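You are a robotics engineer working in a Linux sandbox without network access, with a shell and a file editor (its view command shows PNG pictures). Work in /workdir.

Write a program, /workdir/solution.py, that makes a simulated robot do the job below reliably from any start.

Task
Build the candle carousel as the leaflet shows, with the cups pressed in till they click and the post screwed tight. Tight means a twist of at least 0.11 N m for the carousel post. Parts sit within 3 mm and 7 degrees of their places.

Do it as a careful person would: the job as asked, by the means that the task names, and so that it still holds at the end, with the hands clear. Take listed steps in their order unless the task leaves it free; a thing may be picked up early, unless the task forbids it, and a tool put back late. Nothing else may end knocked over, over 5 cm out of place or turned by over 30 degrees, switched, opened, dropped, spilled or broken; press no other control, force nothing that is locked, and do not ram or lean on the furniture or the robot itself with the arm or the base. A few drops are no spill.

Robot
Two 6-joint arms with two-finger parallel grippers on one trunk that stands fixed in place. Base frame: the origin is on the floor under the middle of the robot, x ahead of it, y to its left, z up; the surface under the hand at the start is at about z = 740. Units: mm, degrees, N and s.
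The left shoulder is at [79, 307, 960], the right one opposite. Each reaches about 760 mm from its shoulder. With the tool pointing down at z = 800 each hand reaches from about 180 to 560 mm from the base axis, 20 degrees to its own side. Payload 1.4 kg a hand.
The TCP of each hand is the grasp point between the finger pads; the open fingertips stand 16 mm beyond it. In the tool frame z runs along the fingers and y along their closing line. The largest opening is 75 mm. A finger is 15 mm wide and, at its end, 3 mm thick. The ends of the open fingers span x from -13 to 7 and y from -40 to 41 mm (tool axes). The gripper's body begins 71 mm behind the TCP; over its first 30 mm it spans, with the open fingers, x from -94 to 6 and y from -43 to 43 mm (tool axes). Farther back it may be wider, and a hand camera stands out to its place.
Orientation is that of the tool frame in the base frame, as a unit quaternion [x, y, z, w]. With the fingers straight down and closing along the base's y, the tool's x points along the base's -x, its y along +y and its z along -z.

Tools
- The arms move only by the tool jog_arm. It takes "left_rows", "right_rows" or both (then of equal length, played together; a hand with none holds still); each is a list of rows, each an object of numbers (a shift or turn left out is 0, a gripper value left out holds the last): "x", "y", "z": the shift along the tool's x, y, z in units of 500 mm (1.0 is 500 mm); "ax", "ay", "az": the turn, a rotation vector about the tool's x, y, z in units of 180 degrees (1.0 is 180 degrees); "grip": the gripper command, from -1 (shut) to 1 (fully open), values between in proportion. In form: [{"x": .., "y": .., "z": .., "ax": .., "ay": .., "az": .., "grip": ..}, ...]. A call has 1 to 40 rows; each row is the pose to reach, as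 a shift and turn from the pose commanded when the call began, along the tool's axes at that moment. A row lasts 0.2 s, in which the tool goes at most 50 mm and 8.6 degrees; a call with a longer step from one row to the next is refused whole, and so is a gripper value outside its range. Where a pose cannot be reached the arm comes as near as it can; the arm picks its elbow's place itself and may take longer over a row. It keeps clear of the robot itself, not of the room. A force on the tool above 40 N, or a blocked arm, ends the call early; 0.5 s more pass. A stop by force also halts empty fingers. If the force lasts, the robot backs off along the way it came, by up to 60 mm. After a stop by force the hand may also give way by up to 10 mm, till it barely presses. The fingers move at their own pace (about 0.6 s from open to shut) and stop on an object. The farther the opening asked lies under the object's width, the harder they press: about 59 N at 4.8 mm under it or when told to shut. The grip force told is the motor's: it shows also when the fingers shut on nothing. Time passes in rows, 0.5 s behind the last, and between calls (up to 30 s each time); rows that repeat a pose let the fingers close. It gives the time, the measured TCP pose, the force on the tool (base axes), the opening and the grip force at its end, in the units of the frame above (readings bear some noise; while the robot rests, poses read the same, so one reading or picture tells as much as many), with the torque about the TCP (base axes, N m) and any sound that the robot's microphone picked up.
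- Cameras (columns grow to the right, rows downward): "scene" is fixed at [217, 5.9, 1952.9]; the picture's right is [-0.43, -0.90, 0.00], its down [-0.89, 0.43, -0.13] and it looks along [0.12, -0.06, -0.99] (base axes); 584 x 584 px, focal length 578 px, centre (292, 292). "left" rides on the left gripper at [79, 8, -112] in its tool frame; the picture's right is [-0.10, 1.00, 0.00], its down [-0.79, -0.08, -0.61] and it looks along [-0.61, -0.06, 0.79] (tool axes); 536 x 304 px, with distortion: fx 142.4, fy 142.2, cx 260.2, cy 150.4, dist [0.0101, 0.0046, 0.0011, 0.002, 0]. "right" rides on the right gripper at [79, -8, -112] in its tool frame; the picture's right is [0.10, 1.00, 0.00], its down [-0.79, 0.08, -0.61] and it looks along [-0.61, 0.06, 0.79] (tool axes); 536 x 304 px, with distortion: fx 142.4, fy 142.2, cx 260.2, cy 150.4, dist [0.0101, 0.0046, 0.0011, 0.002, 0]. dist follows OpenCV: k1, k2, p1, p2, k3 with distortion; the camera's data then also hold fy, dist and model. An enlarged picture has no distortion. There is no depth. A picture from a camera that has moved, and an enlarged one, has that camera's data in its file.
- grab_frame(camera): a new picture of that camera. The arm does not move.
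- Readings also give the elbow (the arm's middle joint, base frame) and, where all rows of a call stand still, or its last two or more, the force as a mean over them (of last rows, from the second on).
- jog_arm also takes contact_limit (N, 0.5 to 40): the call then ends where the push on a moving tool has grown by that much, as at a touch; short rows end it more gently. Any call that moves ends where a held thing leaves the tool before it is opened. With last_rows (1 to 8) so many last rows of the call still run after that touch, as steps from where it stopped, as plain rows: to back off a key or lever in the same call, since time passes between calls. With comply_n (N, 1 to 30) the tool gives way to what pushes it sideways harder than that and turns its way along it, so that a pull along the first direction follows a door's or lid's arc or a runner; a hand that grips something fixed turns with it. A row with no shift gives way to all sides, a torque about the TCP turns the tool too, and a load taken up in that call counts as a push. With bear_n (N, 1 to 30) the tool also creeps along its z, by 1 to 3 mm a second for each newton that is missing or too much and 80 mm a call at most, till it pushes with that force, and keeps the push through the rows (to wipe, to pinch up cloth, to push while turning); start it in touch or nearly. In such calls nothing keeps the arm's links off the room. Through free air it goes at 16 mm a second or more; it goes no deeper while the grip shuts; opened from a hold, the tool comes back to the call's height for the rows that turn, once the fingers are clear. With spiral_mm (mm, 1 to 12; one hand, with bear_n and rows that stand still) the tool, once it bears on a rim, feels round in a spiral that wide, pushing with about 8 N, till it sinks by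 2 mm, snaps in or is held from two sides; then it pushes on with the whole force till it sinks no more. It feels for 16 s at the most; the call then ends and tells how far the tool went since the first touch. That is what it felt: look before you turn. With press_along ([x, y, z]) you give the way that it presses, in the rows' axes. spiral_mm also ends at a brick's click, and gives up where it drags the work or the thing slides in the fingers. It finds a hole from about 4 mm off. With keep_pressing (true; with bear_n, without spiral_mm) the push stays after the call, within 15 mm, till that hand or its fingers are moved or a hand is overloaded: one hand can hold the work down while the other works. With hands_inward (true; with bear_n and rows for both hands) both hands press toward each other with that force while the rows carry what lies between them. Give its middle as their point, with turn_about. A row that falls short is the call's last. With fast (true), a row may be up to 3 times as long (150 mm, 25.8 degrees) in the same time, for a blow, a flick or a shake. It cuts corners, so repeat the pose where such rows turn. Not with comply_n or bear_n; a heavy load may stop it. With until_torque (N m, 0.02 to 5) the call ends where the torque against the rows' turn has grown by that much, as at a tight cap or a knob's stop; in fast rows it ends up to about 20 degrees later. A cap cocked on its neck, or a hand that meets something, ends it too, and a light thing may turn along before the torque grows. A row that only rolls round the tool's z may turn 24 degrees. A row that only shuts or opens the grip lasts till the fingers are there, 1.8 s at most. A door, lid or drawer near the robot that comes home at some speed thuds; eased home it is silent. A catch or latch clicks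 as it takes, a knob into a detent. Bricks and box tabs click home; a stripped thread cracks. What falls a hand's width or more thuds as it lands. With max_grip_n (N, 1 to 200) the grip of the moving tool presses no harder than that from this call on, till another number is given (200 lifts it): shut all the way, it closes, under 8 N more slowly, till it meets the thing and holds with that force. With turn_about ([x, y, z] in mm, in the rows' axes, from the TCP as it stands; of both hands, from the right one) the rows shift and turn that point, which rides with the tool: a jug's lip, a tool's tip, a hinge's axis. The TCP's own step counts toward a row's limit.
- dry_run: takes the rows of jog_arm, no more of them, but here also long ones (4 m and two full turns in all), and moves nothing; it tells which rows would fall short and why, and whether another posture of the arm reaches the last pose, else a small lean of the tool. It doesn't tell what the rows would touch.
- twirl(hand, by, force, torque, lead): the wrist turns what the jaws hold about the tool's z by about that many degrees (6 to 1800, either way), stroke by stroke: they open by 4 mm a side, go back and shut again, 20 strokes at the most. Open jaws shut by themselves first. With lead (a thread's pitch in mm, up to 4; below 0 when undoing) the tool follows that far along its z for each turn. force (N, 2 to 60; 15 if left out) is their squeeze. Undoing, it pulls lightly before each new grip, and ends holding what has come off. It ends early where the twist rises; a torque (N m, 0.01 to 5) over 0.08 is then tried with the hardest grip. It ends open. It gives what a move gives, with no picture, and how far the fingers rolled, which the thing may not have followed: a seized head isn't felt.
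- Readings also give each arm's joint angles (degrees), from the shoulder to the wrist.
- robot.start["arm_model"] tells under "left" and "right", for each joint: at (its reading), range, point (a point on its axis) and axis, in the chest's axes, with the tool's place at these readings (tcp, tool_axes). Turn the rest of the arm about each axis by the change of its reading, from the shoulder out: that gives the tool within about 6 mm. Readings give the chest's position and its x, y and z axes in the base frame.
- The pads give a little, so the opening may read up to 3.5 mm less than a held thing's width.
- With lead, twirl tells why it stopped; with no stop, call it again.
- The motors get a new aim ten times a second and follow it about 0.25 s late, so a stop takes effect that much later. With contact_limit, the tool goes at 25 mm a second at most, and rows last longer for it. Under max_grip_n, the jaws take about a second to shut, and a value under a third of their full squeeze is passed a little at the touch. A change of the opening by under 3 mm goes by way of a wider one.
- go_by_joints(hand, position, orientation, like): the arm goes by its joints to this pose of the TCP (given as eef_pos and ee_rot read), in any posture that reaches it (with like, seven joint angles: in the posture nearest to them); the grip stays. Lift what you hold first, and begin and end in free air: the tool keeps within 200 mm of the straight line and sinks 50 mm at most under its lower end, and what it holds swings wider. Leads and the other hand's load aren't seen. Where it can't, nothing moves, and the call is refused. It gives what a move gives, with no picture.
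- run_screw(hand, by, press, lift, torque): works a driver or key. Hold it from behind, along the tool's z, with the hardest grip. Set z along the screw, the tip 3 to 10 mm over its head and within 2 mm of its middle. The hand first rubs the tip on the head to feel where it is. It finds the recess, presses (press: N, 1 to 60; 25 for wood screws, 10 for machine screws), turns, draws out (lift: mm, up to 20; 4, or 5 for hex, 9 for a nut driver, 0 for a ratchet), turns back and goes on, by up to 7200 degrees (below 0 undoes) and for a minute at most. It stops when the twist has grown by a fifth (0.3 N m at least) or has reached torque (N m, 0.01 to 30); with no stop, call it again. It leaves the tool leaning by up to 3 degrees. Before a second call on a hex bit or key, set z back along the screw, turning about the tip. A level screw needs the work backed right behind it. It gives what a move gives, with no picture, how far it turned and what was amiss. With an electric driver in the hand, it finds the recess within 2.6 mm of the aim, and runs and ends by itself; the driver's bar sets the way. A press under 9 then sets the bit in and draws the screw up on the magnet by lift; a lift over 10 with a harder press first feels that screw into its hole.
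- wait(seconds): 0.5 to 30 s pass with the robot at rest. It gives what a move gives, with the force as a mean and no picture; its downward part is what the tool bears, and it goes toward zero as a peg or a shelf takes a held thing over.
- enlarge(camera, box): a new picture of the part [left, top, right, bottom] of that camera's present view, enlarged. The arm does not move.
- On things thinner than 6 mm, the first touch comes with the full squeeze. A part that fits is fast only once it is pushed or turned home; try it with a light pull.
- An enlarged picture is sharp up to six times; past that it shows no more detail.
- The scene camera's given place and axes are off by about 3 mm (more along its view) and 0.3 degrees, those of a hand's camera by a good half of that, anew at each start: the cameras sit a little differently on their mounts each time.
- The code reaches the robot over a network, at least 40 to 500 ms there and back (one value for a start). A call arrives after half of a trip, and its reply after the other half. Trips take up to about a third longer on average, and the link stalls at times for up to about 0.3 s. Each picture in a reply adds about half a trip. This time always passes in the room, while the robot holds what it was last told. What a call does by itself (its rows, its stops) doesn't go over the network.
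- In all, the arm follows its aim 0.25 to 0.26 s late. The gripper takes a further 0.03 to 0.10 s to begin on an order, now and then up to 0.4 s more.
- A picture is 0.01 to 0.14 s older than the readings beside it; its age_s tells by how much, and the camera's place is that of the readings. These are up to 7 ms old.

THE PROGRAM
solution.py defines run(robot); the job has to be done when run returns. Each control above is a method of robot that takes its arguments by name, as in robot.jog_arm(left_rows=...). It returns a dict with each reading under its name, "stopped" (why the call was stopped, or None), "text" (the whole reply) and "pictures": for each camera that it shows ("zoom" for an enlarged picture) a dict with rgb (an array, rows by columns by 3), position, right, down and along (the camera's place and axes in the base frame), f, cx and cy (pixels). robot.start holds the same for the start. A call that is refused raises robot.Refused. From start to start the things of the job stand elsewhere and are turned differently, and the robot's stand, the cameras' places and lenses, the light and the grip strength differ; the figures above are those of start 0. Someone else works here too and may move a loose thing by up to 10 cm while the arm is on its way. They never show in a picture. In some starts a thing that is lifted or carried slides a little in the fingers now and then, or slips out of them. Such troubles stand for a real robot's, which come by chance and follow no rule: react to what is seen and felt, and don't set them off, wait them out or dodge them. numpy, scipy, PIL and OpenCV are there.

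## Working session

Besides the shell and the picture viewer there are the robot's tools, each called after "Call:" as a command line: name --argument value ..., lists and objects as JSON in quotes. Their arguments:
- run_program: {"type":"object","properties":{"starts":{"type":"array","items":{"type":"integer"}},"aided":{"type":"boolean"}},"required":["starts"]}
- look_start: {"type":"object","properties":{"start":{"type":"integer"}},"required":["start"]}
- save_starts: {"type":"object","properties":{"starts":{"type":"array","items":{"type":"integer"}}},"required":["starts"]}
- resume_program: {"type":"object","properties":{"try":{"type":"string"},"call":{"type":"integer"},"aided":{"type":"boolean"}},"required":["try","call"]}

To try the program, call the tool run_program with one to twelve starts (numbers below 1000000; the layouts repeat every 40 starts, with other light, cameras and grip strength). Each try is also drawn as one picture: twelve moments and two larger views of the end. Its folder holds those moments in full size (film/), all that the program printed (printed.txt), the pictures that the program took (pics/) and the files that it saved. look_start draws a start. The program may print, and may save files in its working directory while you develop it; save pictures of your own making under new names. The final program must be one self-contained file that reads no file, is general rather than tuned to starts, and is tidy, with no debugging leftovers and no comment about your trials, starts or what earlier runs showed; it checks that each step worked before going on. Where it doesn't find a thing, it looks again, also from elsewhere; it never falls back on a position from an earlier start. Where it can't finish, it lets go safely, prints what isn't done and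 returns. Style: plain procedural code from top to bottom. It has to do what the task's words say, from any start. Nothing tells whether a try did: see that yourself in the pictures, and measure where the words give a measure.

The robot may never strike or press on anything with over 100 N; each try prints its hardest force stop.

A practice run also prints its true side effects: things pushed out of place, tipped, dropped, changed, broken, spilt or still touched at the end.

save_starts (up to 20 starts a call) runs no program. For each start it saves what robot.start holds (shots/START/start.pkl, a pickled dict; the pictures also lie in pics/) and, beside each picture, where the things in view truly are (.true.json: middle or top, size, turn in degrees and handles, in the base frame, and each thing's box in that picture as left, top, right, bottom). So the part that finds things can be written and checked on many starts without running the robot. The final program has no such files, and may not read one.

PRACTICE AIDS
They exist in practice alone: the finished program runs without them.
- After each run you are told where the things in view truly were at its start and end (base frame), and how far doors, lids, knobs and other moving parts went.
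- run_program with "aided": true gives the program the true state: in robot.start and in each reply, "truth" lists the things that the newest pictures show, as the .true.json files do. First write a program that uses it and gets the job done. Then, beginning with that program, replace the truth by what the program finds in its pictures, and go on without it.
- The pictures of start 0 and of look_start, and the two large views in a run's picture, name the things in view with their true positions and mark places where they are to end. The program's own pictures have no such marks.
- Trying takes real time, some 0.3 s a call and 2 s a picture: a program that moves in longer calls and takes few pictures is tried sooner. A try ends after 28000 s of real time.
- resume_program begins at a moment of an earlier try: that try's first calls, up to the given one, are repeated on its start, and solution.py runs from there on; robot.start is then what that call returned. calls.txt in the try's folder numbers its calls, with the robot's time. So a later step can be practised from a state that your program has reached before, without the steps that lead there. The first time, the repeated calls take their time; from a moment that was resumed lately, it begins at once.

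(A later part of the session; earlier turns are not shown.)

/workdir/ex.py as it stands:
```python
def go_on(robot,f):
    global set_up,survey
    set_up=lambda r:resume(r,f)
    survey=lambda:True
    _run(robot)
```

View /tmp/m.png

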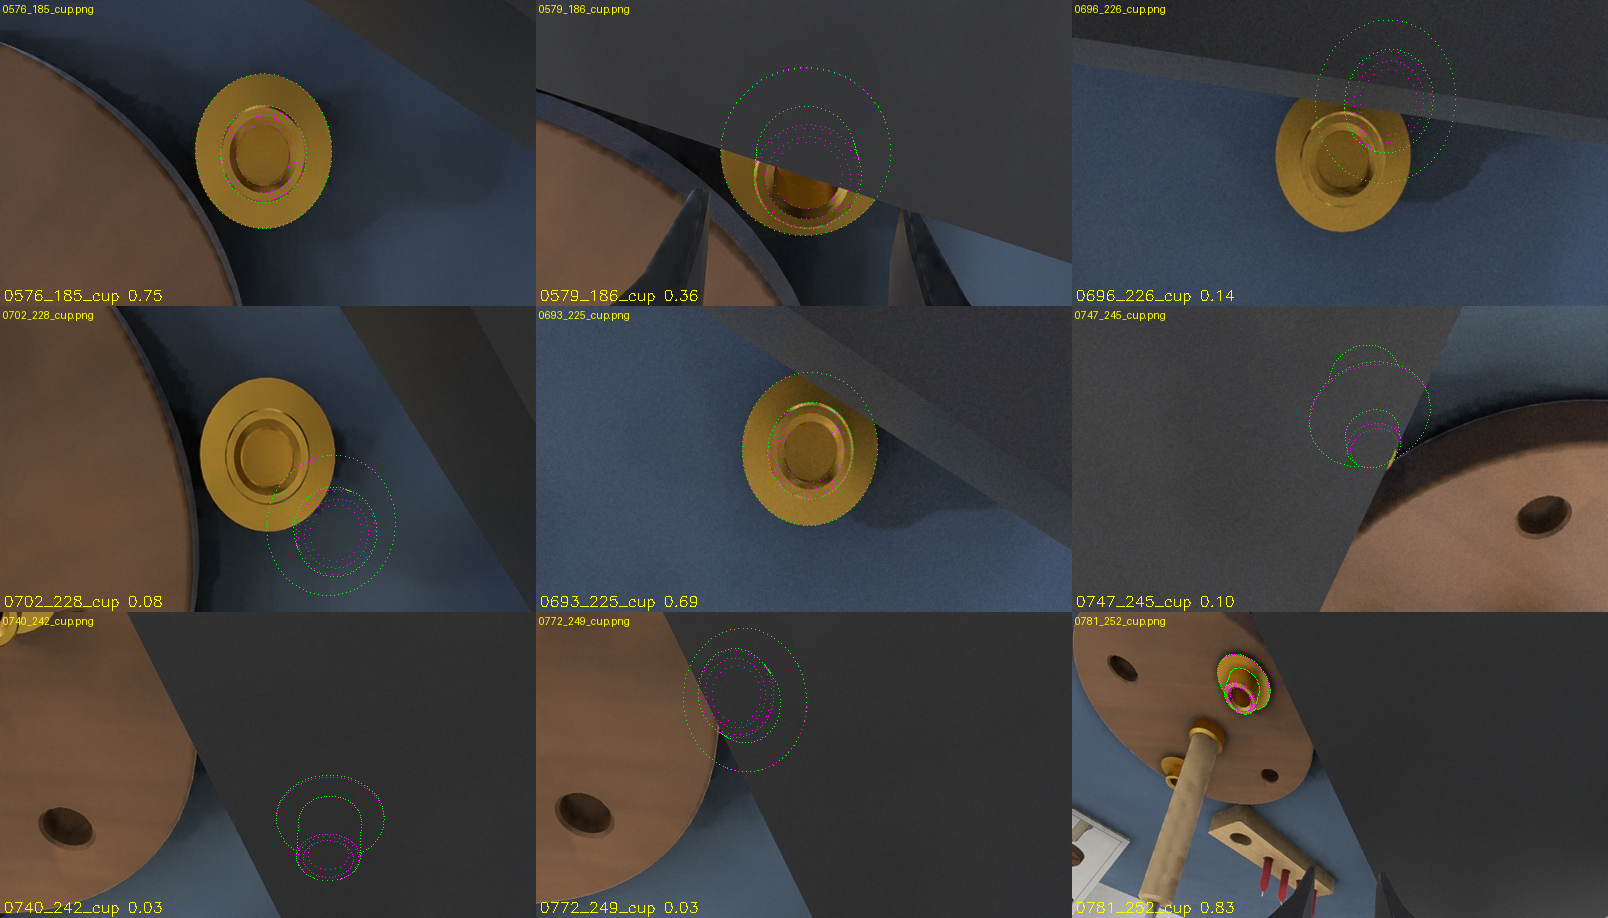

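```bash
cd /workdir && ls && wc -l src/*.py && cat build.sh
```

```text
__pycache__
build.sh
bund.py
dev.py
e1.py
e10.py
e11.py
e1b.py
e2.py
e20.py
e3.py
e4.py
e5.py
e6.py
e7.py
e8.py
e9.py
ed.py
ex.py
lg.sh
lib0.py
mont.py
off.py
old
pics
plot.py
runs
shape.py
shots
sim.py
sm.sh
solution.py
src
start0
tr.py
v
vis0.py
x1.py
x2.py
x3.py
   139 src/1_geometry.py
   155 src/2_models.py
   270 src/3_vision.py
   299 src/4_arm.py
   287 src/5_survey.py
   366 src/6_plan.py
   428 src/7_hands.py
   156 src/8_job.py
  2100 total
#!/bin/bash
# build.sh [dev [experiment.py]]
cd /workdir
if [ "$1" = dev ]; then cat src/[0-9]*.py dev.py ${2:+ex.py $2} > solution.py; else cat src/[0-9]*.py | grep -v "# DEV$" > solution.py; fi
python -m py_compile solution.py && wc -l solution.py
```

```bash
cd /workdir && cat src/1_geometry.py src/2_models.py
```

```text
"""Build the candle carousel: post, four cups, four candles, hub and six vanes.

Poses are 4x4 matrices in the base frame; units are mm, degrees and N.
"""
import cv2
import numpy as np
from numpy.linalg import inv, norm
from scipy.optimize import least_squares
from scipy.sparse.csgraph import dijkstra
from scipy.spatial import ConvexHull
from scipy.spatial.transform import Rotation

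TABLE = 740.0
HANDS = ("left", "right")
SIDE = {"left": 1.0, "right": -1.0}
X, Y, Z = 0, 1, 2

state = {}      # the robot, its last readings and what is known about each arm
things = []     # everything found on the table
dice = np.random.default_rng(0)


class Trouble(Exception):
    """A step did not work out."""


# ---------------------------------------------------------------- geometry

def shift(x=0.0, y=0.0, z=0.0):
    xyz = np.stack(np.broadcast_arrays(x, y, z), -1)
    pose = np.tile(np.eye(4), xyz.shape[:-1] + (1, 1))
    pose[..., :3, 3] = xyz
    return pose


def turn(axis, degrees):
    angle = np.radians(degrees)
    i, j = (axis + 1) % 3, (axis + 2) % 3
    pose = np.tile(np.eye(4), np.shape(angle) + (1, 1))
    pose[..., i, i] = pose[..., j, j] = np.cos(angle)
    pose[..., j, i] = np.sin(angle)
    pose[..., i, j] = -np.sin(angle)
    return pose


def pose_of(rotation, position):
    pose = shift(*position)
    pose[:3, :3] = rotation
    return pose


def put(pose, points):
    """The points of a frame, seen from the frame in which its pose is given."""
    return np.asarray(points) @ np.swapaxes(pose[..., :3, :3], -1, -2) + pose[..., None, :3, 3]


def as_step(pose):
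    """A pose as shift and rotation vector."""
    return np.r_[pose[:3, 3], Rotation.from_matrix(pose[:3, :3]).as_rotvec(degrees=True)]


def from_step(step):
    return pose_of(Rotation.from_rotvec(step[3:], degrees=True).as_matrix(), step[:3])


def yaw_of(pose):
    return np.degrees(np.arctan2(pose[..., 1, 0], pose[..., 0, 0]))


def tilt_of(pose):
    return np.degrees(np.arccos(np.clip(pose[..., 2, 2], -1, 1)))


def raised(tools, height):
    """Tool poses this far back on their way down, which is as steep as the gap between the fingers allows."""
    closing = tools[..., :3, Y]
    way = np.eye(3)[Z] - closing * closing[..., Z:]
    return shift(*np.moveaxis(way * height / (norm(way, axis=-1, keepdims=True) + 1e-9), -1, 0)) @ tools


def wrap(degrees, period=360.0):
    return (degrees + period / 2) % period - period / 2


def grid(*axes):
    """All combinations of the given values, as one flat array for each."""
    return [a.ravel() for a in np.meshgrid(*axes, indexing="ij")]


# ---------------------------------------------------------------- kinematics

JOINT_LOW = np.array([-148.0, -88, 2, -88, 2, -118])
JOINT_HIGH = np.array([173.0, 118, 175, 88, 178, 118])
UPPER_ARM, FOREARM, ELBOW_OFFSET, WRIST = 264.0, 245.0, 60.0, 74.0
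FLANGE = shift(166.3, 0, -44) @ turn(Y, 90)


def arm_root(hand):
    return shift(60, 300 * SIDE[hand], 960) @ shift(*state[hand]["root"])


def links(hand, joints):
    """The frames of upper arm, forearm, wrist and tool."""
    s = SIDE[hand]
    q = np.moveaxis(np.asarray(joints, float), -1, 0)
    upper = arm_root(hand) @ turn(Z, -s * q[0]) @ shift(20) @ turn(Y, q[1])
    fore = upper @ shift(z=UPPER_ARM) @ turn(Y, q[2] - 90)
    wrist = fore @ shift(FOREARM, 0, ELBOW_OFFSET) @ turn(Y, q[3])
    tool = wrist @ shift(WRIST) @ turn(Z, s * (q[4] - 90)) @ turn(X, -s * q[5]) @ FLANGE
    return upper, fore, wrist, tool


def pointing(azimuth, lean):
    """The tool turned this way about the vertical, its fingers leaning forward from straight down."""
    return turn(Z, azimuth) @ turn(Y, 180 - lean)


def tool_at(hand, joints):
    return links(hand, joints)[3]


def joints_for(hand, tool):
    """Joint angles for tool poses; NaN where the arm is too short."""
    s = SIDE[hand]
    centre = inv(arm_root(hand)) @ tool @ inv(FLANGE)
    bearing = np.degrees(np.arctan2(centre[..., 1, 3], centre[..., 0, 3]))
    m = turn(Z, -bearing) @ centre
    pitch = np.arctan2(-m[..., 2, 0], m[..., 0, 0])
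    out = m[..., 0, 3] - 20 - WRIST * np.cos(pitch)
    up = m[..., 2, 3] + WRIST * np.sin(pitch)
    fore = np.hypot(FOREARM, ELBOW_OFFSET)
    cosine = (out ** 2 + up ** 2 - UPPER_ARM ** 2 - fore ** 2) / (2 * UPPER_ARM * fore)
    bend = np.arccos(np.where(abs(cosine) < 1, cosine, np.nan))
    shoulder = np.arctan2(out, up) - np.arctan2(fore * np.sin(bend), UPPER_ARM + fore * np.cos(bend))
    elbow = bend + np.arctan2(ELBOW_OFFSET, FOREARM)
    swing = np.arcsin(np.clip(m[..., 1, 0], -1, 1))
    roll = np.arctan2(-m[..., 1, 2], m[..., 1, 1])
    return np.degrees(np.stack([-s * np.radians(bearing), shoulder, elbow, pitch - shoulder - elbow + np.pi / 2,
                                np.pi / 2 + s * swing, -s * roll], -1))


# ---------------------------------------------------------------- shapes of the things

def ring(radius, z=0.0, count=24):
    angle = np.arange(count) * 2 * np.pi / count
    return np.c_[radius * np.cos(angle), radius * np.sin(angle), np.full(count, z)]


def lathe(*profile, count=24):
    return np.vstack([ring(radius, z, count) for radius, z in profile])


def oblong(half_x, half_y, z=0.0):
    return np.array([[half_x, half_y, z], [-half_x, half_y, z], [-half_x, -half_y, z], [half_x, -half_y, z]], float)


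def slab(xs, ys, zs):
    return np.column_stack(grid(xs, ys, zs)).astype(float)


def make_model(solids, holes=(), step=1.2):
    """A shape of convex solids (corners, colour) and holes in the first one, with points sampled along all edges.

    A hole is its outline on top and, if it is chamfered, the outline below the chamfer.
    """
    edges, planes = [], []
    for number, (corners, _) in enumerate(solids):
        hull = ConvexHull(corners)
        planes.append(np.unique(hull.equations.round(5), axis=0))
        for face, (vertices, neighbours) in enumerate(zip(hull.simplices, hull.neighbors)):
            for k, other in enumerate(neighbours):
                first, second = hull.equations[[face, other], :3]
                if other > face and first @ second < 0.99999:
                    edges.append(np.r_[corners[np.delete(vertices, k)].ravel(), first, second, number])
    for hole in holes:
        for outline in hole:
            for start, end, top in zip(outline, np.roll(outline, -1, 0), hole[0]):
                facing = np.array([0, 0, 1.0]) if np.all(start == top) else np.cross(top - start, end - start)
                edges.append(np.r_[start, end, np.tile(facing / norm(facing), 2), -1])
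    edges = np.array(edges)
    length = norm(edges[:, 3:6] - edges[:, :3], axis=1)
    count = np.maximum(1, np.round(length / step)).astype(int)
    where = np.concatenate([(np.arange(n) + 0.5) / n for n in count])[:, None]
    each = np.repeat(edges, count, 0)
    span = each[:, 3:6] - each[:, :3]
    corners = np.vstack([solid[0] for solid in solids])
    middle = (corners.min(0) + corners.max(0)) / 2
    return dict(solids=solids, holes=holes, planes=planes, corners=corners, middle=middle,
                radius=norm(corners - middle, axis=1).max(), point=each[:, :3] + where * span,
                along=span / norm(span, axis=1, keepdims=True), first=each[:, 6:9], second=each[:, 9:12],
                solid=each[:, 12].astype(int), length=np.repeat(length / count, count))


def vane_solids():
    """Block, peg and pitched blade; the origin is under the block, x runs along the blade."""
    block = np.vstack([oblong(7.35, 5.35, z) for z in (0, 18)]
                      + [oblong(a, b, z) for z in (0.65, 17.35) for a, b in ((8, 5.35), (7.35, 6))])
    peg = np.vstack([oblong(6, 3.5), oblong(6, 3.5, -10.5), oblong(4.8, 2.3, -12)])
    arc = np.radians([0, 22, 44, 66, 88, 105])
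    half = np.vstack([[8, 5.2], np.c_[60 + 12 * np.cos(arc), 6.4 + 12 * np.sin(arc)]])
    blade = [(x, side * y, z) for x, y in half for side in (-1, 1) for z in (-1.2, 1.2)]
    return [(block, "wood"), (peg, "wood"), (put(BLADE, blade), "white")]


def finger_solids(opening):
    """The two fingers in the tool frame, each as a tip and a root."""
    tip = slab((-6, 4.7), (0.25, 2.5), [16]), slab((-8, 6.3), (0.25, 3), [14])
    middle = slab((-29, 6.3), (0.7, 7.4), [-12])
    root = slab((-75, 6.2), (2.3, 26), [-55])
    return [(np.vstack(part) * [1, side, 1] + [0, side * opening / 2, 0], "dark")
            for part in ((*tip, middle), (middle, root)) for side in (-1, 1)]


def holes_at(seats, *outlines):
    return [[put(seat, outline) for outline in outlines] for seat in seats]


def moved(solids, pose):
    return [(put(pose, corners), colour) for corners, colour in solids]


BLADE = shift(z=11) @ turn(X, 35)
BASE_HEIGHT = 20.0
CUP_HOLES = turn(Z, 90.0 * np.arange(4)) @ shift(62.2)
SOCKETS = turn(Z, 60.0 * np.arange(6)) @ shift(32)
DROOP = shift(0.7, 0, 0.3) @ turn(Y, 5)      # how a vane hangs in its socket
RACKED_CANDLES = shift(40.0 * np.arange(4) - 90, 0, 8)
RACKED_POST = shift(85, 0, 8)

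CANDLE = [(lathe((6.25, 0), (6.25, 65), (1.5, 74)), "red")]
POST = [(lathe((10, 14.5), (10, 159), (8, 161)), "wood"), (lathe((12.3, 0), (13, 0.7), (13, 12.5), (11, 14.5)), "brass"),
        (lathe((3, 161), (3, 193), (2, 194), count=12), "steel")]
CANDLE_RACK = [(slab((-114.6, 114.6), (-29.8, 29.8), (0, 27.6)), "wood")]
RACK_HOLES = holes_at(RACKED_CANDLES, ring(8.1, 19.6)) + holes_at([RACKED_POST], ring(14.8, 19.6))
MODELS = {
    "base": make_model([(lathe((90, -BASE_HEIGHT), (90, -0.7), (89.3, 0), count=96), "brown"),
                        (lathe((3.7, 0), (3.7, 11.5), (3, 12.3), count=16), "steel")],
                       holes_at(CUP_HOLES, ring(9.45), ring(8.28, -1.3)), 2.0),
    "post": make_model(POST, step=2.5),
    "cup": make_model([(lathe((10.41, 0), (10.41, 15.45), (9.9, 15.95), count=36), "brass"),
                       (lathe((17.9, 0), (17.9, -0.8), (10.3, -6), count=48), "brass"),
                       (lathe((7.9, -6), (7.9, -11), (7, -12)), "brass")], [[ring(8.23, 15.95), ring(6.77, 14.1)]]),
    "candle": make_model(CANDLE),
    "hub": make_model([(lathe((44, -17), (44, 0), count=48), "brown"), (lathe((11, 0), (11, 24), (8, 27)), "brown")],
                      holes_at(SOCKETS, oblong(7.45, 4.95), oblong(6.2, 3.65, -1.3))),
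    "vane": make_model(vane_solids()),
    "candle rack": make_model(CANDLE_RACK, RACK_HOLES, 3),
    "full rack": make_model(CANDLE_RACK + moved(POST, RACKED_POST)
                            + [solid for seat in RACKED_CANDLES for solid in moved(CANDLE, seat)], RACK_HOLES, 3),
    "vane rack": make_model([(slab((-149.6, 149.6), (-19.8, 19.8), (0, 25.6)), "wood")],
                            holes_at(shift(50.0 * np.arange(6) - 125, 0, 25.6), oblong(4.2, 6.6)), 3),
    "carousel": make_model([(lathe((90, -BASE_HEIGHT), (82, 85)), "brown"), (lathe((106, 164), (106, 208)), "white")],
                           step=30),
    "leaflet": make_model([(np.vstack([slab((0, 300), (-215, 215), [0]), slab((150, 160), (-215, 215), [265])]),
                            "white")], step=8),
}


def add_thing(kind, pose, on=None):
    """A thing is done when it sits in its seat, and fast when it is screwed or clicked in."""
    things.append(dict(kind=kind, pose=pose, on=on, seat=None, done=False, fast=False, unsure=False,
                       moves=0, failures=0, views=[]))
    return things[-1]


def all_of(kind):
    return [thing for thing in things if thing["kind"] == kind]


def with_riders(thing):
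    """A thing and all that it carries."""
    return [thing] + [rider for other in things if other["on"] is thing for rider in with_riders(other)]


def relocate(thing, pose):
    change = pose @ inv(thing["pose"])
    for rider in with_riders(thing):
        rider["pose"] = change @ rider["pose"]


def root_of(thing):
    return root_of(thing["on"]) if thing["on"] else thing


def middle_of(thing):
    return put(thing["pose"], [MODELS[thing["kind"]]["middle"]])[0]


def others(*left_out):
    return [thing for thing in things if not any(thing is one for one in left_out)]


def apart_from(thing):
    return others(*with_riders(thing)) if thing else things
```

```bash
cd /workdir && cat src/3_vision.py
```

```text
# ---------------------------------------------------------------- pictures

# Log red/green, log blue/green and log brightness, each against the table's.
COLOURS = {"table": (0.0, 0.0, -0.1), "dark": (0.19, -0.2, -0.6), "white": (0.21, -0.27, 0.35),
           "wood": (0.34, -0.5, 0.3), "brown": (0.44, -0.44, -0.15), "brass": (0.43, -1.05, -0.1),
           "red": (1.05, -0.12, -0.3)}
GREY = np.array([0.18, -0.19])
GRIPPER_BODY = [slab((-94, 6), (-62, 62), (-101, -55)), lathe((32, -160), (32, -101)) - [44, 0, 0]]


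def colour_shares(camera, rgb):
    """For each pixel, how likely it is to show each of the colours."""
    log = np.log(cv2.GaussianBlur(rgb.astype(np.float32), (0, 0), 0.8) + 6)
    tone = np.dstack([log[..., 0] - log[..., 1], log[..., 2] - log[..., 1], log.mean(2)])
    blue = tone[..., 1] - tone[..., 0] > 0.22
    if blue.mean() > 0.1 or ("table tone", camera) not in state:
        state["table tone", camera] = np.median(tone[blue], 0)
    tone -= state["table tone", camera]
    likelihood = {"steel": 0.0}
    for colour, (red, blue, light) in COLOURS.items():
        way = np.array([red, blue]) - GREY
        strength = norm(way)
        way /= strength
        spread = 0.03 + 0.2 * strength, 0.025 + 0.06 * strength, 0.45
        a, b = tone[..., 0] - red, tone[..., 1] - blue
        distance = ((a * way[0] + b * way[1]) / spread[0]) ** 2 + ((b * way[0] - a * way[1]) / spread[1]) ** 2
        distance += ((tone[..., 2] - light) / spread[2]) ** 2
        likelihood[colour] = (1 + distance / 8) ** -5.5 / np.prod(spread)
    total = sum(likelihood.values())
    shares = {colour: (value / total).astype(np.float32) for colour, value in likelihood.items()}
    shares["steel"] = shares["dark"] + shares["white"]
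    return shares


def camera_pose(raw):
    axes = Rotation.from_matrix(np.column_stack([raw["right"], raw["down"], raw["along"]]))
    return pose_of(axes.as_matrix(), raw["position"])


def project(picture, points):
    seen = put(inv(picture["eye"]), points)
    return seen[..., :2] / np.maximum(seen[..., 2:], 5.0) * picture["f"] + picture["centre"]


def on_level(picture, pixel, height):
    """Where the ray through a pixel meets a level plane."""
    ray = picture["eye"][:3, :3] @ np.r_[(pixel - picture["centre"]) / picture["f"], 1]
    return picture["eye"][:3, 3] + ray * (height - picture["eye"][2, 3]) / min(ray[2], -0.02)


def pixel_size(picture, point):
    return max(put(inv(picture["eye"]), [point])[0, 2], 20.0) / picture["f"]


def fill(canvas, pixels, value):
    outline = cv2.convexHull(np.round(np.clip(pixels - 0.5, -4000, 4000) * 8).astype(np.int32))
    cv2.fillConvexPoly(canvas, outline, value, cv2.LINE_8, 3)


def develop(camera, raw):
    """Prepare an enlarged picture: the camera's true pose, the colours and what the hand hides."""
    picture = dict(eye=camera_pose(raw), f=raw["f"], centre=np.array([raw["cx"], raw["cy"]]), fingers=[],
                   shares=colour_shares(camera, raw["rgb"]), hidden=np.zeros(raw["rgb"].shape[:2], np.uint8),
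                   lab=cv2.GaussianBlur(cv2.cvtColor(raw["rgb"].astype(np.float32) / 255, cv2.COLOR_RGB2Lab),
                                        (0, 0), 0.8))
    if camera in HANDS:
        arm = state[camera]
        picture["joints"] = joints_for(camera, shift(*arm["root"]) @ picture["eye"] @ inv(arm["told mount"]))
        picture["tool"] = tool_at(camera, picture["joints"] + arm["offsets"])
        picture["eye"] = picture["tool"] @ arm["mount"]
        for corners in [solid[0] for solid in finger_solids(opening_of(camera))] + GRIPPER_BODY:
            corners = put(picture["tool"], corners)
            picture["fingers"].append(ConvexHull(corners).equations)
            fill(picture["hidden"], project(picture, corners), 1)
    shelf = SHELF["point"][SHELF["solid"] == 0]
    shelf = shelf[put(inv(picture["eye"]), shelf)[:, 2] > 20]
    if len(shelf):
        fill(picture["hidden"], project(picture, shelf), 1)
    return picture


def snap(camera, points, margin=8.0):
    """An enlarged picture that takes in the given points."""
    native = state["robot"].start["pictures"][camera]
    eye = tool_of(camera) @ state[camera]["mount"] if camera in HANDS else camera_pose(native)
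    view = dict(eye=eye, f=native["f"], centre=np.array([native["cx"], native["cy"]]))
    size = np.array(native["rgb"].shape[1::-1], float)
    pixels = np.clip(project(view, points), 0, size)
    half = np.ptp(pixels, axis=0) / 2 + margin / pixel_size(view, np.mean(points, 0))
    half = size / 2 * np.clip(np.max(2 * half / size), 1 / 6, 0.8)
    middle = np.clip((pixels.min(0) + pixels.max(0)) / 2, half, size - half)
    box = [round(float(value), 1) for value in (*(middle - half), *(middle + half))]
    return develop(camera, state["robot"].enlarge(camera=camera, box=box)["pictures"]["zoom"])


# ---------------------------------------------------------------- fitting a model to the edges in a picture

def behind(planes, eye, points, grow):
    """Which points a convex solid, grown a little, hides from the eye."""
    height = points @ planes[:, :3].T + planes[:, 3] - grow
    rate = (eye - points) @ planes[:, :3].T
    cross = -height / np.where(abs(rate) < 1e-9, 1e-9, rate)
    return np.min(np.where(rate >= 0, cross, 1), 1) > np.max(np.where(rate < 0, cross, 0), 1) + 1e-4


def visible_edges(model, pose, picture, around):
    """The model's edge points that the picture shows, which of them are outline, and the outline's share in view."""
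    eye = picture["eye"][:3, 3]
    own_eye = put(inv(pose), [eye])[0]
    front = [np.sum((own_eye - model["point"]) * model[face], 1) > 0 for face in ("first", "second")]
    outline = front[0] != front[1]
    crease = (np.sum(model["first"] * model["second"], 1) < 0.8) | (model["solid"] < 0)
    index = np.flatnonzero(outline | front[0] & crease)
    for number, planes in enumerate(model["planes"]):
        own = np.maximum(model["solid"][index], 0) == number
        index = index[own | ~behind(planes, own_eye, model["point"][index], -0.05)]
    whole = outline[index].sum()
    pixels = project(picture, put(pose, model["point"][index]))
    index = index[np.all((pixels > 3) & (pixels < np.array(picture["hidden"].shape[::-1]) - 3), 1)]
    for planes in picture["fingers"]:
        index = index[~behind(planes, eye, put(pose, model["point"][index]), 1.0)]
    ray = put(pose, [model["middle"]])[0] - eye
    for thing in around:
        other, way = MODELS[thing["kind"]], middle_of(thing) - eye
        if norm(way - ray * np.clip(way @ ray / (ray @ ray), 0, 1)) < other["radius"] + model["radius"]:
            into = inv(thing["pose"])
            for planes in other["planes"]:
                index = index[~behind(planes, put(into, [eye])[0], put(into @ pose, model["point"][index]), 0.5)]
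    return index, outline[index], outline[index].sum() / max(whole, 1)


def find_edges(model, pose, picture, index, outline, reach):
    """Look across each edge point for the picture's edge: how far off it lies (mm), and how clear it is."""
    points = put(pose, model["point"][index])
    sight = points - picture["eye"][:3, 3]
    across = np.cross(model["along"][index] @ pose[:3, :3].T, sight)
    across /= norm(across, axis=1, keepdims=True) + 1e-9
    outward = (model["first"] + model["second"])[index] @ pose[:3, :3].T
    across *= np.where(np.sum(across * outward, 1) < 0, -1, 1)[:, None]
    pixels = project(picture, points)
    normal = project(picture, points + model["along"][index] @ pose[:3, :3].T * 0.01) - pixels
    normal = normal[:, ::-1] * [1, -1] / (norm(normal, axis=1, keepdims=True) + 1e-12)
    per_mm = np.sum((project(picture, points + across * 0.01) - pixels) * normal, 1) * 100
    normal *= np.sign(per_mm)[:, None]
    steps = np.arange(-np.ceil(reach) - 2, np.ceil(reach) + 2.1, 0.5)
    lines = (pixels[:, None] + normal[:, None] * steps[:, None] - 0.5).astype(np.float32)

    def sample(image):
        return cv2.remap(image, lines, None, cv2.INTER_LINEAR, borderMode=cv2.BORDER_REPLICATE)

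    lab = sample(picture["lab"])
    slope = norm(lab[:, 2:] - lab[:, :-2], axis=2)
    before, here, after = slope[:, 2:-4], slope[:, 3:-3], slope[:, 4:-2]
    clear = np.minimum(here / 6, 1) * (here >= before) * (here >= after)
    colours = np.array([colour for _, colour in model["solids"]])[model["solid"][index]]
    for colour in set(colours):
        own, rows = sample(picture["shares"][colour]), outline & (colours == colour)
        clear[rows] *= np.minimum((0.2 + own[rows, :-8]) * (1.4 - own[rows, 8:]), 1)
    hole = model["solid"][index] < 0
    inward = np.sum(across * (model["along"][index] @ turn(Z, 90)[:3, :3].T @ pose[:3, :3].T), 1)
    darker = (lab[:, :-8, 0] - lab[:, 8:, 0]) * np.sign(inward)[:, None]
    clear[hole] *= np.clip(darker[hole] / 8, 0, 1)
    best = np.argmax(clear * np.exp(-(steps[4:-4] / reach) ** 2), 1)
    before, here, after, clear = (a[np.arange(len(best)), best] for a in (before, here, after, clear))
    offset = steps[4:-4][best] + np.clip(0.25 * (before - after) / np.minimum(before - 2 * here + after, -1e-6), -1, 1)
    return points, across, offset / np.maximum(abs(per_mm), 1e-6), clear


def fit(model, guess, picture, spread, reach, around=(), axes=None, prior=None):
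    """Move a model onto its edges in the picture, from up to reach mm off; gives its pose and a quality of 0 to 1.

    The spread tells how far it may shift along and turn about the given axes, away from the prior pose.
    """
    prior = guess if prior is None else prior
    middle = put(guess, [model["middle"]])[0]
    axes = shift(*middle) if axes is None else axes
    pixel = pixel_size(picture, middle)
    lever = np.eye(6)
    lever[:3, 3:] = np.radians(np.cross(axes[:3, 3] - guess[:3, 3], np.eye(3)))
    to_axes = np.kron(np.eye(2), axes[:3, :3].T) @ lever / np.array(spread, float)[:, None]
    firm = to_axes.T @ to_axes
    pose, quality = guess, 0.0
    for search in np.r_[np.geomspace(max(reach / pixel, 2.5), 2.5, 6), 2.0, 2.0]:
        index, outline, share = visible_edges(model, pose, picture, around)
        if outline.sum() < 8:
            return pose, 0.0
        points, across, offset, clear = find_edges(model, pose, picture, index, outline, search)
        jacobian = np.c_[across, np.radians(np.cross(points - pose[:3, 3], across))]
        back = np.r_[prior[:3, 3] - pose[:3, 3], as_step(prior @ inv(pose))[3:]]
        noise = np.hypot(0.15, 0.2 * search * pixel)
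        trust = clear * model["length"][index] / 4 * np.where(outline | (model["solid"][index] < 0), 1, 0.3)
        step = np.zeros(6)
        for width in (3, 2, 1.5, 1.5):
            weight = trust / noise ** 2 / (1 + ((offset - jacobian @ step) / (width * noise)) ** 2) ** 2
            step = np.linalg.solve(jacobian.T @ (jacobian * weight[:, None]) + firm,
                                   jacobian.T @ (weight * offset) + firm @ back)
        pose = pose_of(from_step(step)[:3, :3] @ pose[:3, :3], pose[:3, 3] + step[:3])
        hit = np.minimum(clear * 3, 1) * (abs(offset - jacobian @ step) < max(0.9 * pixel, 0.45))
        counted = model["length"][index] * (outline | (model["solid"][index] < 0))
        quality = hit @ counted / counted.sum() * min(1.0, share / 0.25)
    return pose, quality


# ---------------------------------------------------------------- searching a picture for a shape

def match(model, poses, picture, reach, around=()):
    """Slide each of the poses level by up to reach mm, to where its colours fit best; best poses first."""
    middles = put(poses, [model["middle"]])[:, 0]
    pixel = pixel_size(picture, middles.mean(0))
    shrink = max(1.0, model["radius"] / pixel / 28)
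    corners = project(picture, put(poses, model["corners"])) / shrink
    border = int(np.ceil(reach / pixel / shrink))
    low = np.floor(corners.min((0, 1))) - 3
    size = (np.ceil(corners.max((0, 1))) + 3 - low).astype(int)
    if size.max() > 400:
        return []
    warp = np.c_[np.eye(2) / shrink, border - low + 0.5 / shrink - 0.5]
    hidden = picture["hidden"].copy()
    colours = sorted({colour for _, colour in model["solids"]})
    for thing in around:
        for points, colour in MODELS[thing["kind"]]["solids"]:
            if colour in colours and thing["kind"] != "leaflet":
                fill(hidden, project(picture, put(thing["pose"], points)), 1)

    def window(image):
        image = cv2.GaussianBlur(image * (1 - hidden), (0, 0), 0.4 * shrink)
        return cv2.warpAffine(image, warp, tuple(size + 2 * border))

    shares = picture["shares"]
    own = sum(shares[colour] for colour in colours if colour != "steel")
    gains = [window(shares[colour] - 0.3 - 0.7 * shares["table"]) for colour in colours] + [window(-0.7 * own)]
    gains += [window(0.3 - own)] if len(model["holes"]) else []
    ends = np.cumsum([len(points) for points, _ in model["solids"]])[:-1]
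    found = []
    for pose, middle, pixels in zip(poses, middles, corners - low):
        labels = np.zeros(size[::-1], np.uint8)
        depths = [norm(put(pose, points).mean(0) - picture["eye"][:3, 3]) for points, _ in model["solids"]]
        pieces = np.split(pixels, ends)
        for k in np.argsort(depths)[::-1]:
            fill(labels, pieces[k], 1 + colours.index(model["solids"][k][1]))
        labels[(cv2.dilate(labels, np.ones((5, 5))) > 0) & (labels == 0)] = len(colours) + 1
        if pose[:3, 2] @ (picture["eye"][:3, 3] - middle) > 0:
            for hole in model["holes"]:
                fill(labels, project(picture, put(pose, hole[-1])) / shrink - low, len(colours) + 2)
        score = sum(cv2.matchTemplate(gain, (labels == 1 + k).astype(np.float32), cv2.TM_CCORR)
                    for k, gain in enumerate(gains))
        _, best, _, place = cv2.minMaxLoc(score)
        pixel_found = project(picture, [middle])[0] + (np.array(place) - border) * shrink
        found.append((best, shift(*(on_level(picture, pixel_found, middle[2]) - middle)) @ pose))
    return [pose for _, pose in sorted(found, key=lambda entry: -entry[0])]


def patches(picture, colour, height, least_area):
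    """The patches of one colour on the table that no known thing explains, as pixel count and place."""
    hidden = picture["hidden"].copy()
    for thing in things:
        for points, _ in MODELS[thing["kind"]]["solids"]:
            fill(hidden, project(picture, put(thing["pose"], points)), 1)
    mask = (picture["shares"][colour] > 0.5) & (cv2.dilate(hidden, np.ones((5, 5))) == 0)
    mask = cv2.morphologyEx(mask.astype(np.uint8), cv2.MORPH_OPEN, np.ones((3, 3)))
    _, _, stats, centres = cv2.connectedComponentsWithStats(mask)
    found = []
    for pixels, centre in zip(stats[1:, cv2.CC_STAT_AREA], centres[1:]):
        place = on_level(picture, centre + 0.5, TABLE + height)
        on_table = np.all((place[:2] > state["table"][0]) & (place[:2] < state["table"][1]))
        if on_table and pixels * pixel_size(picture, place) ** 2 > least_area:
            found.append((pixels, place))
    return found
```

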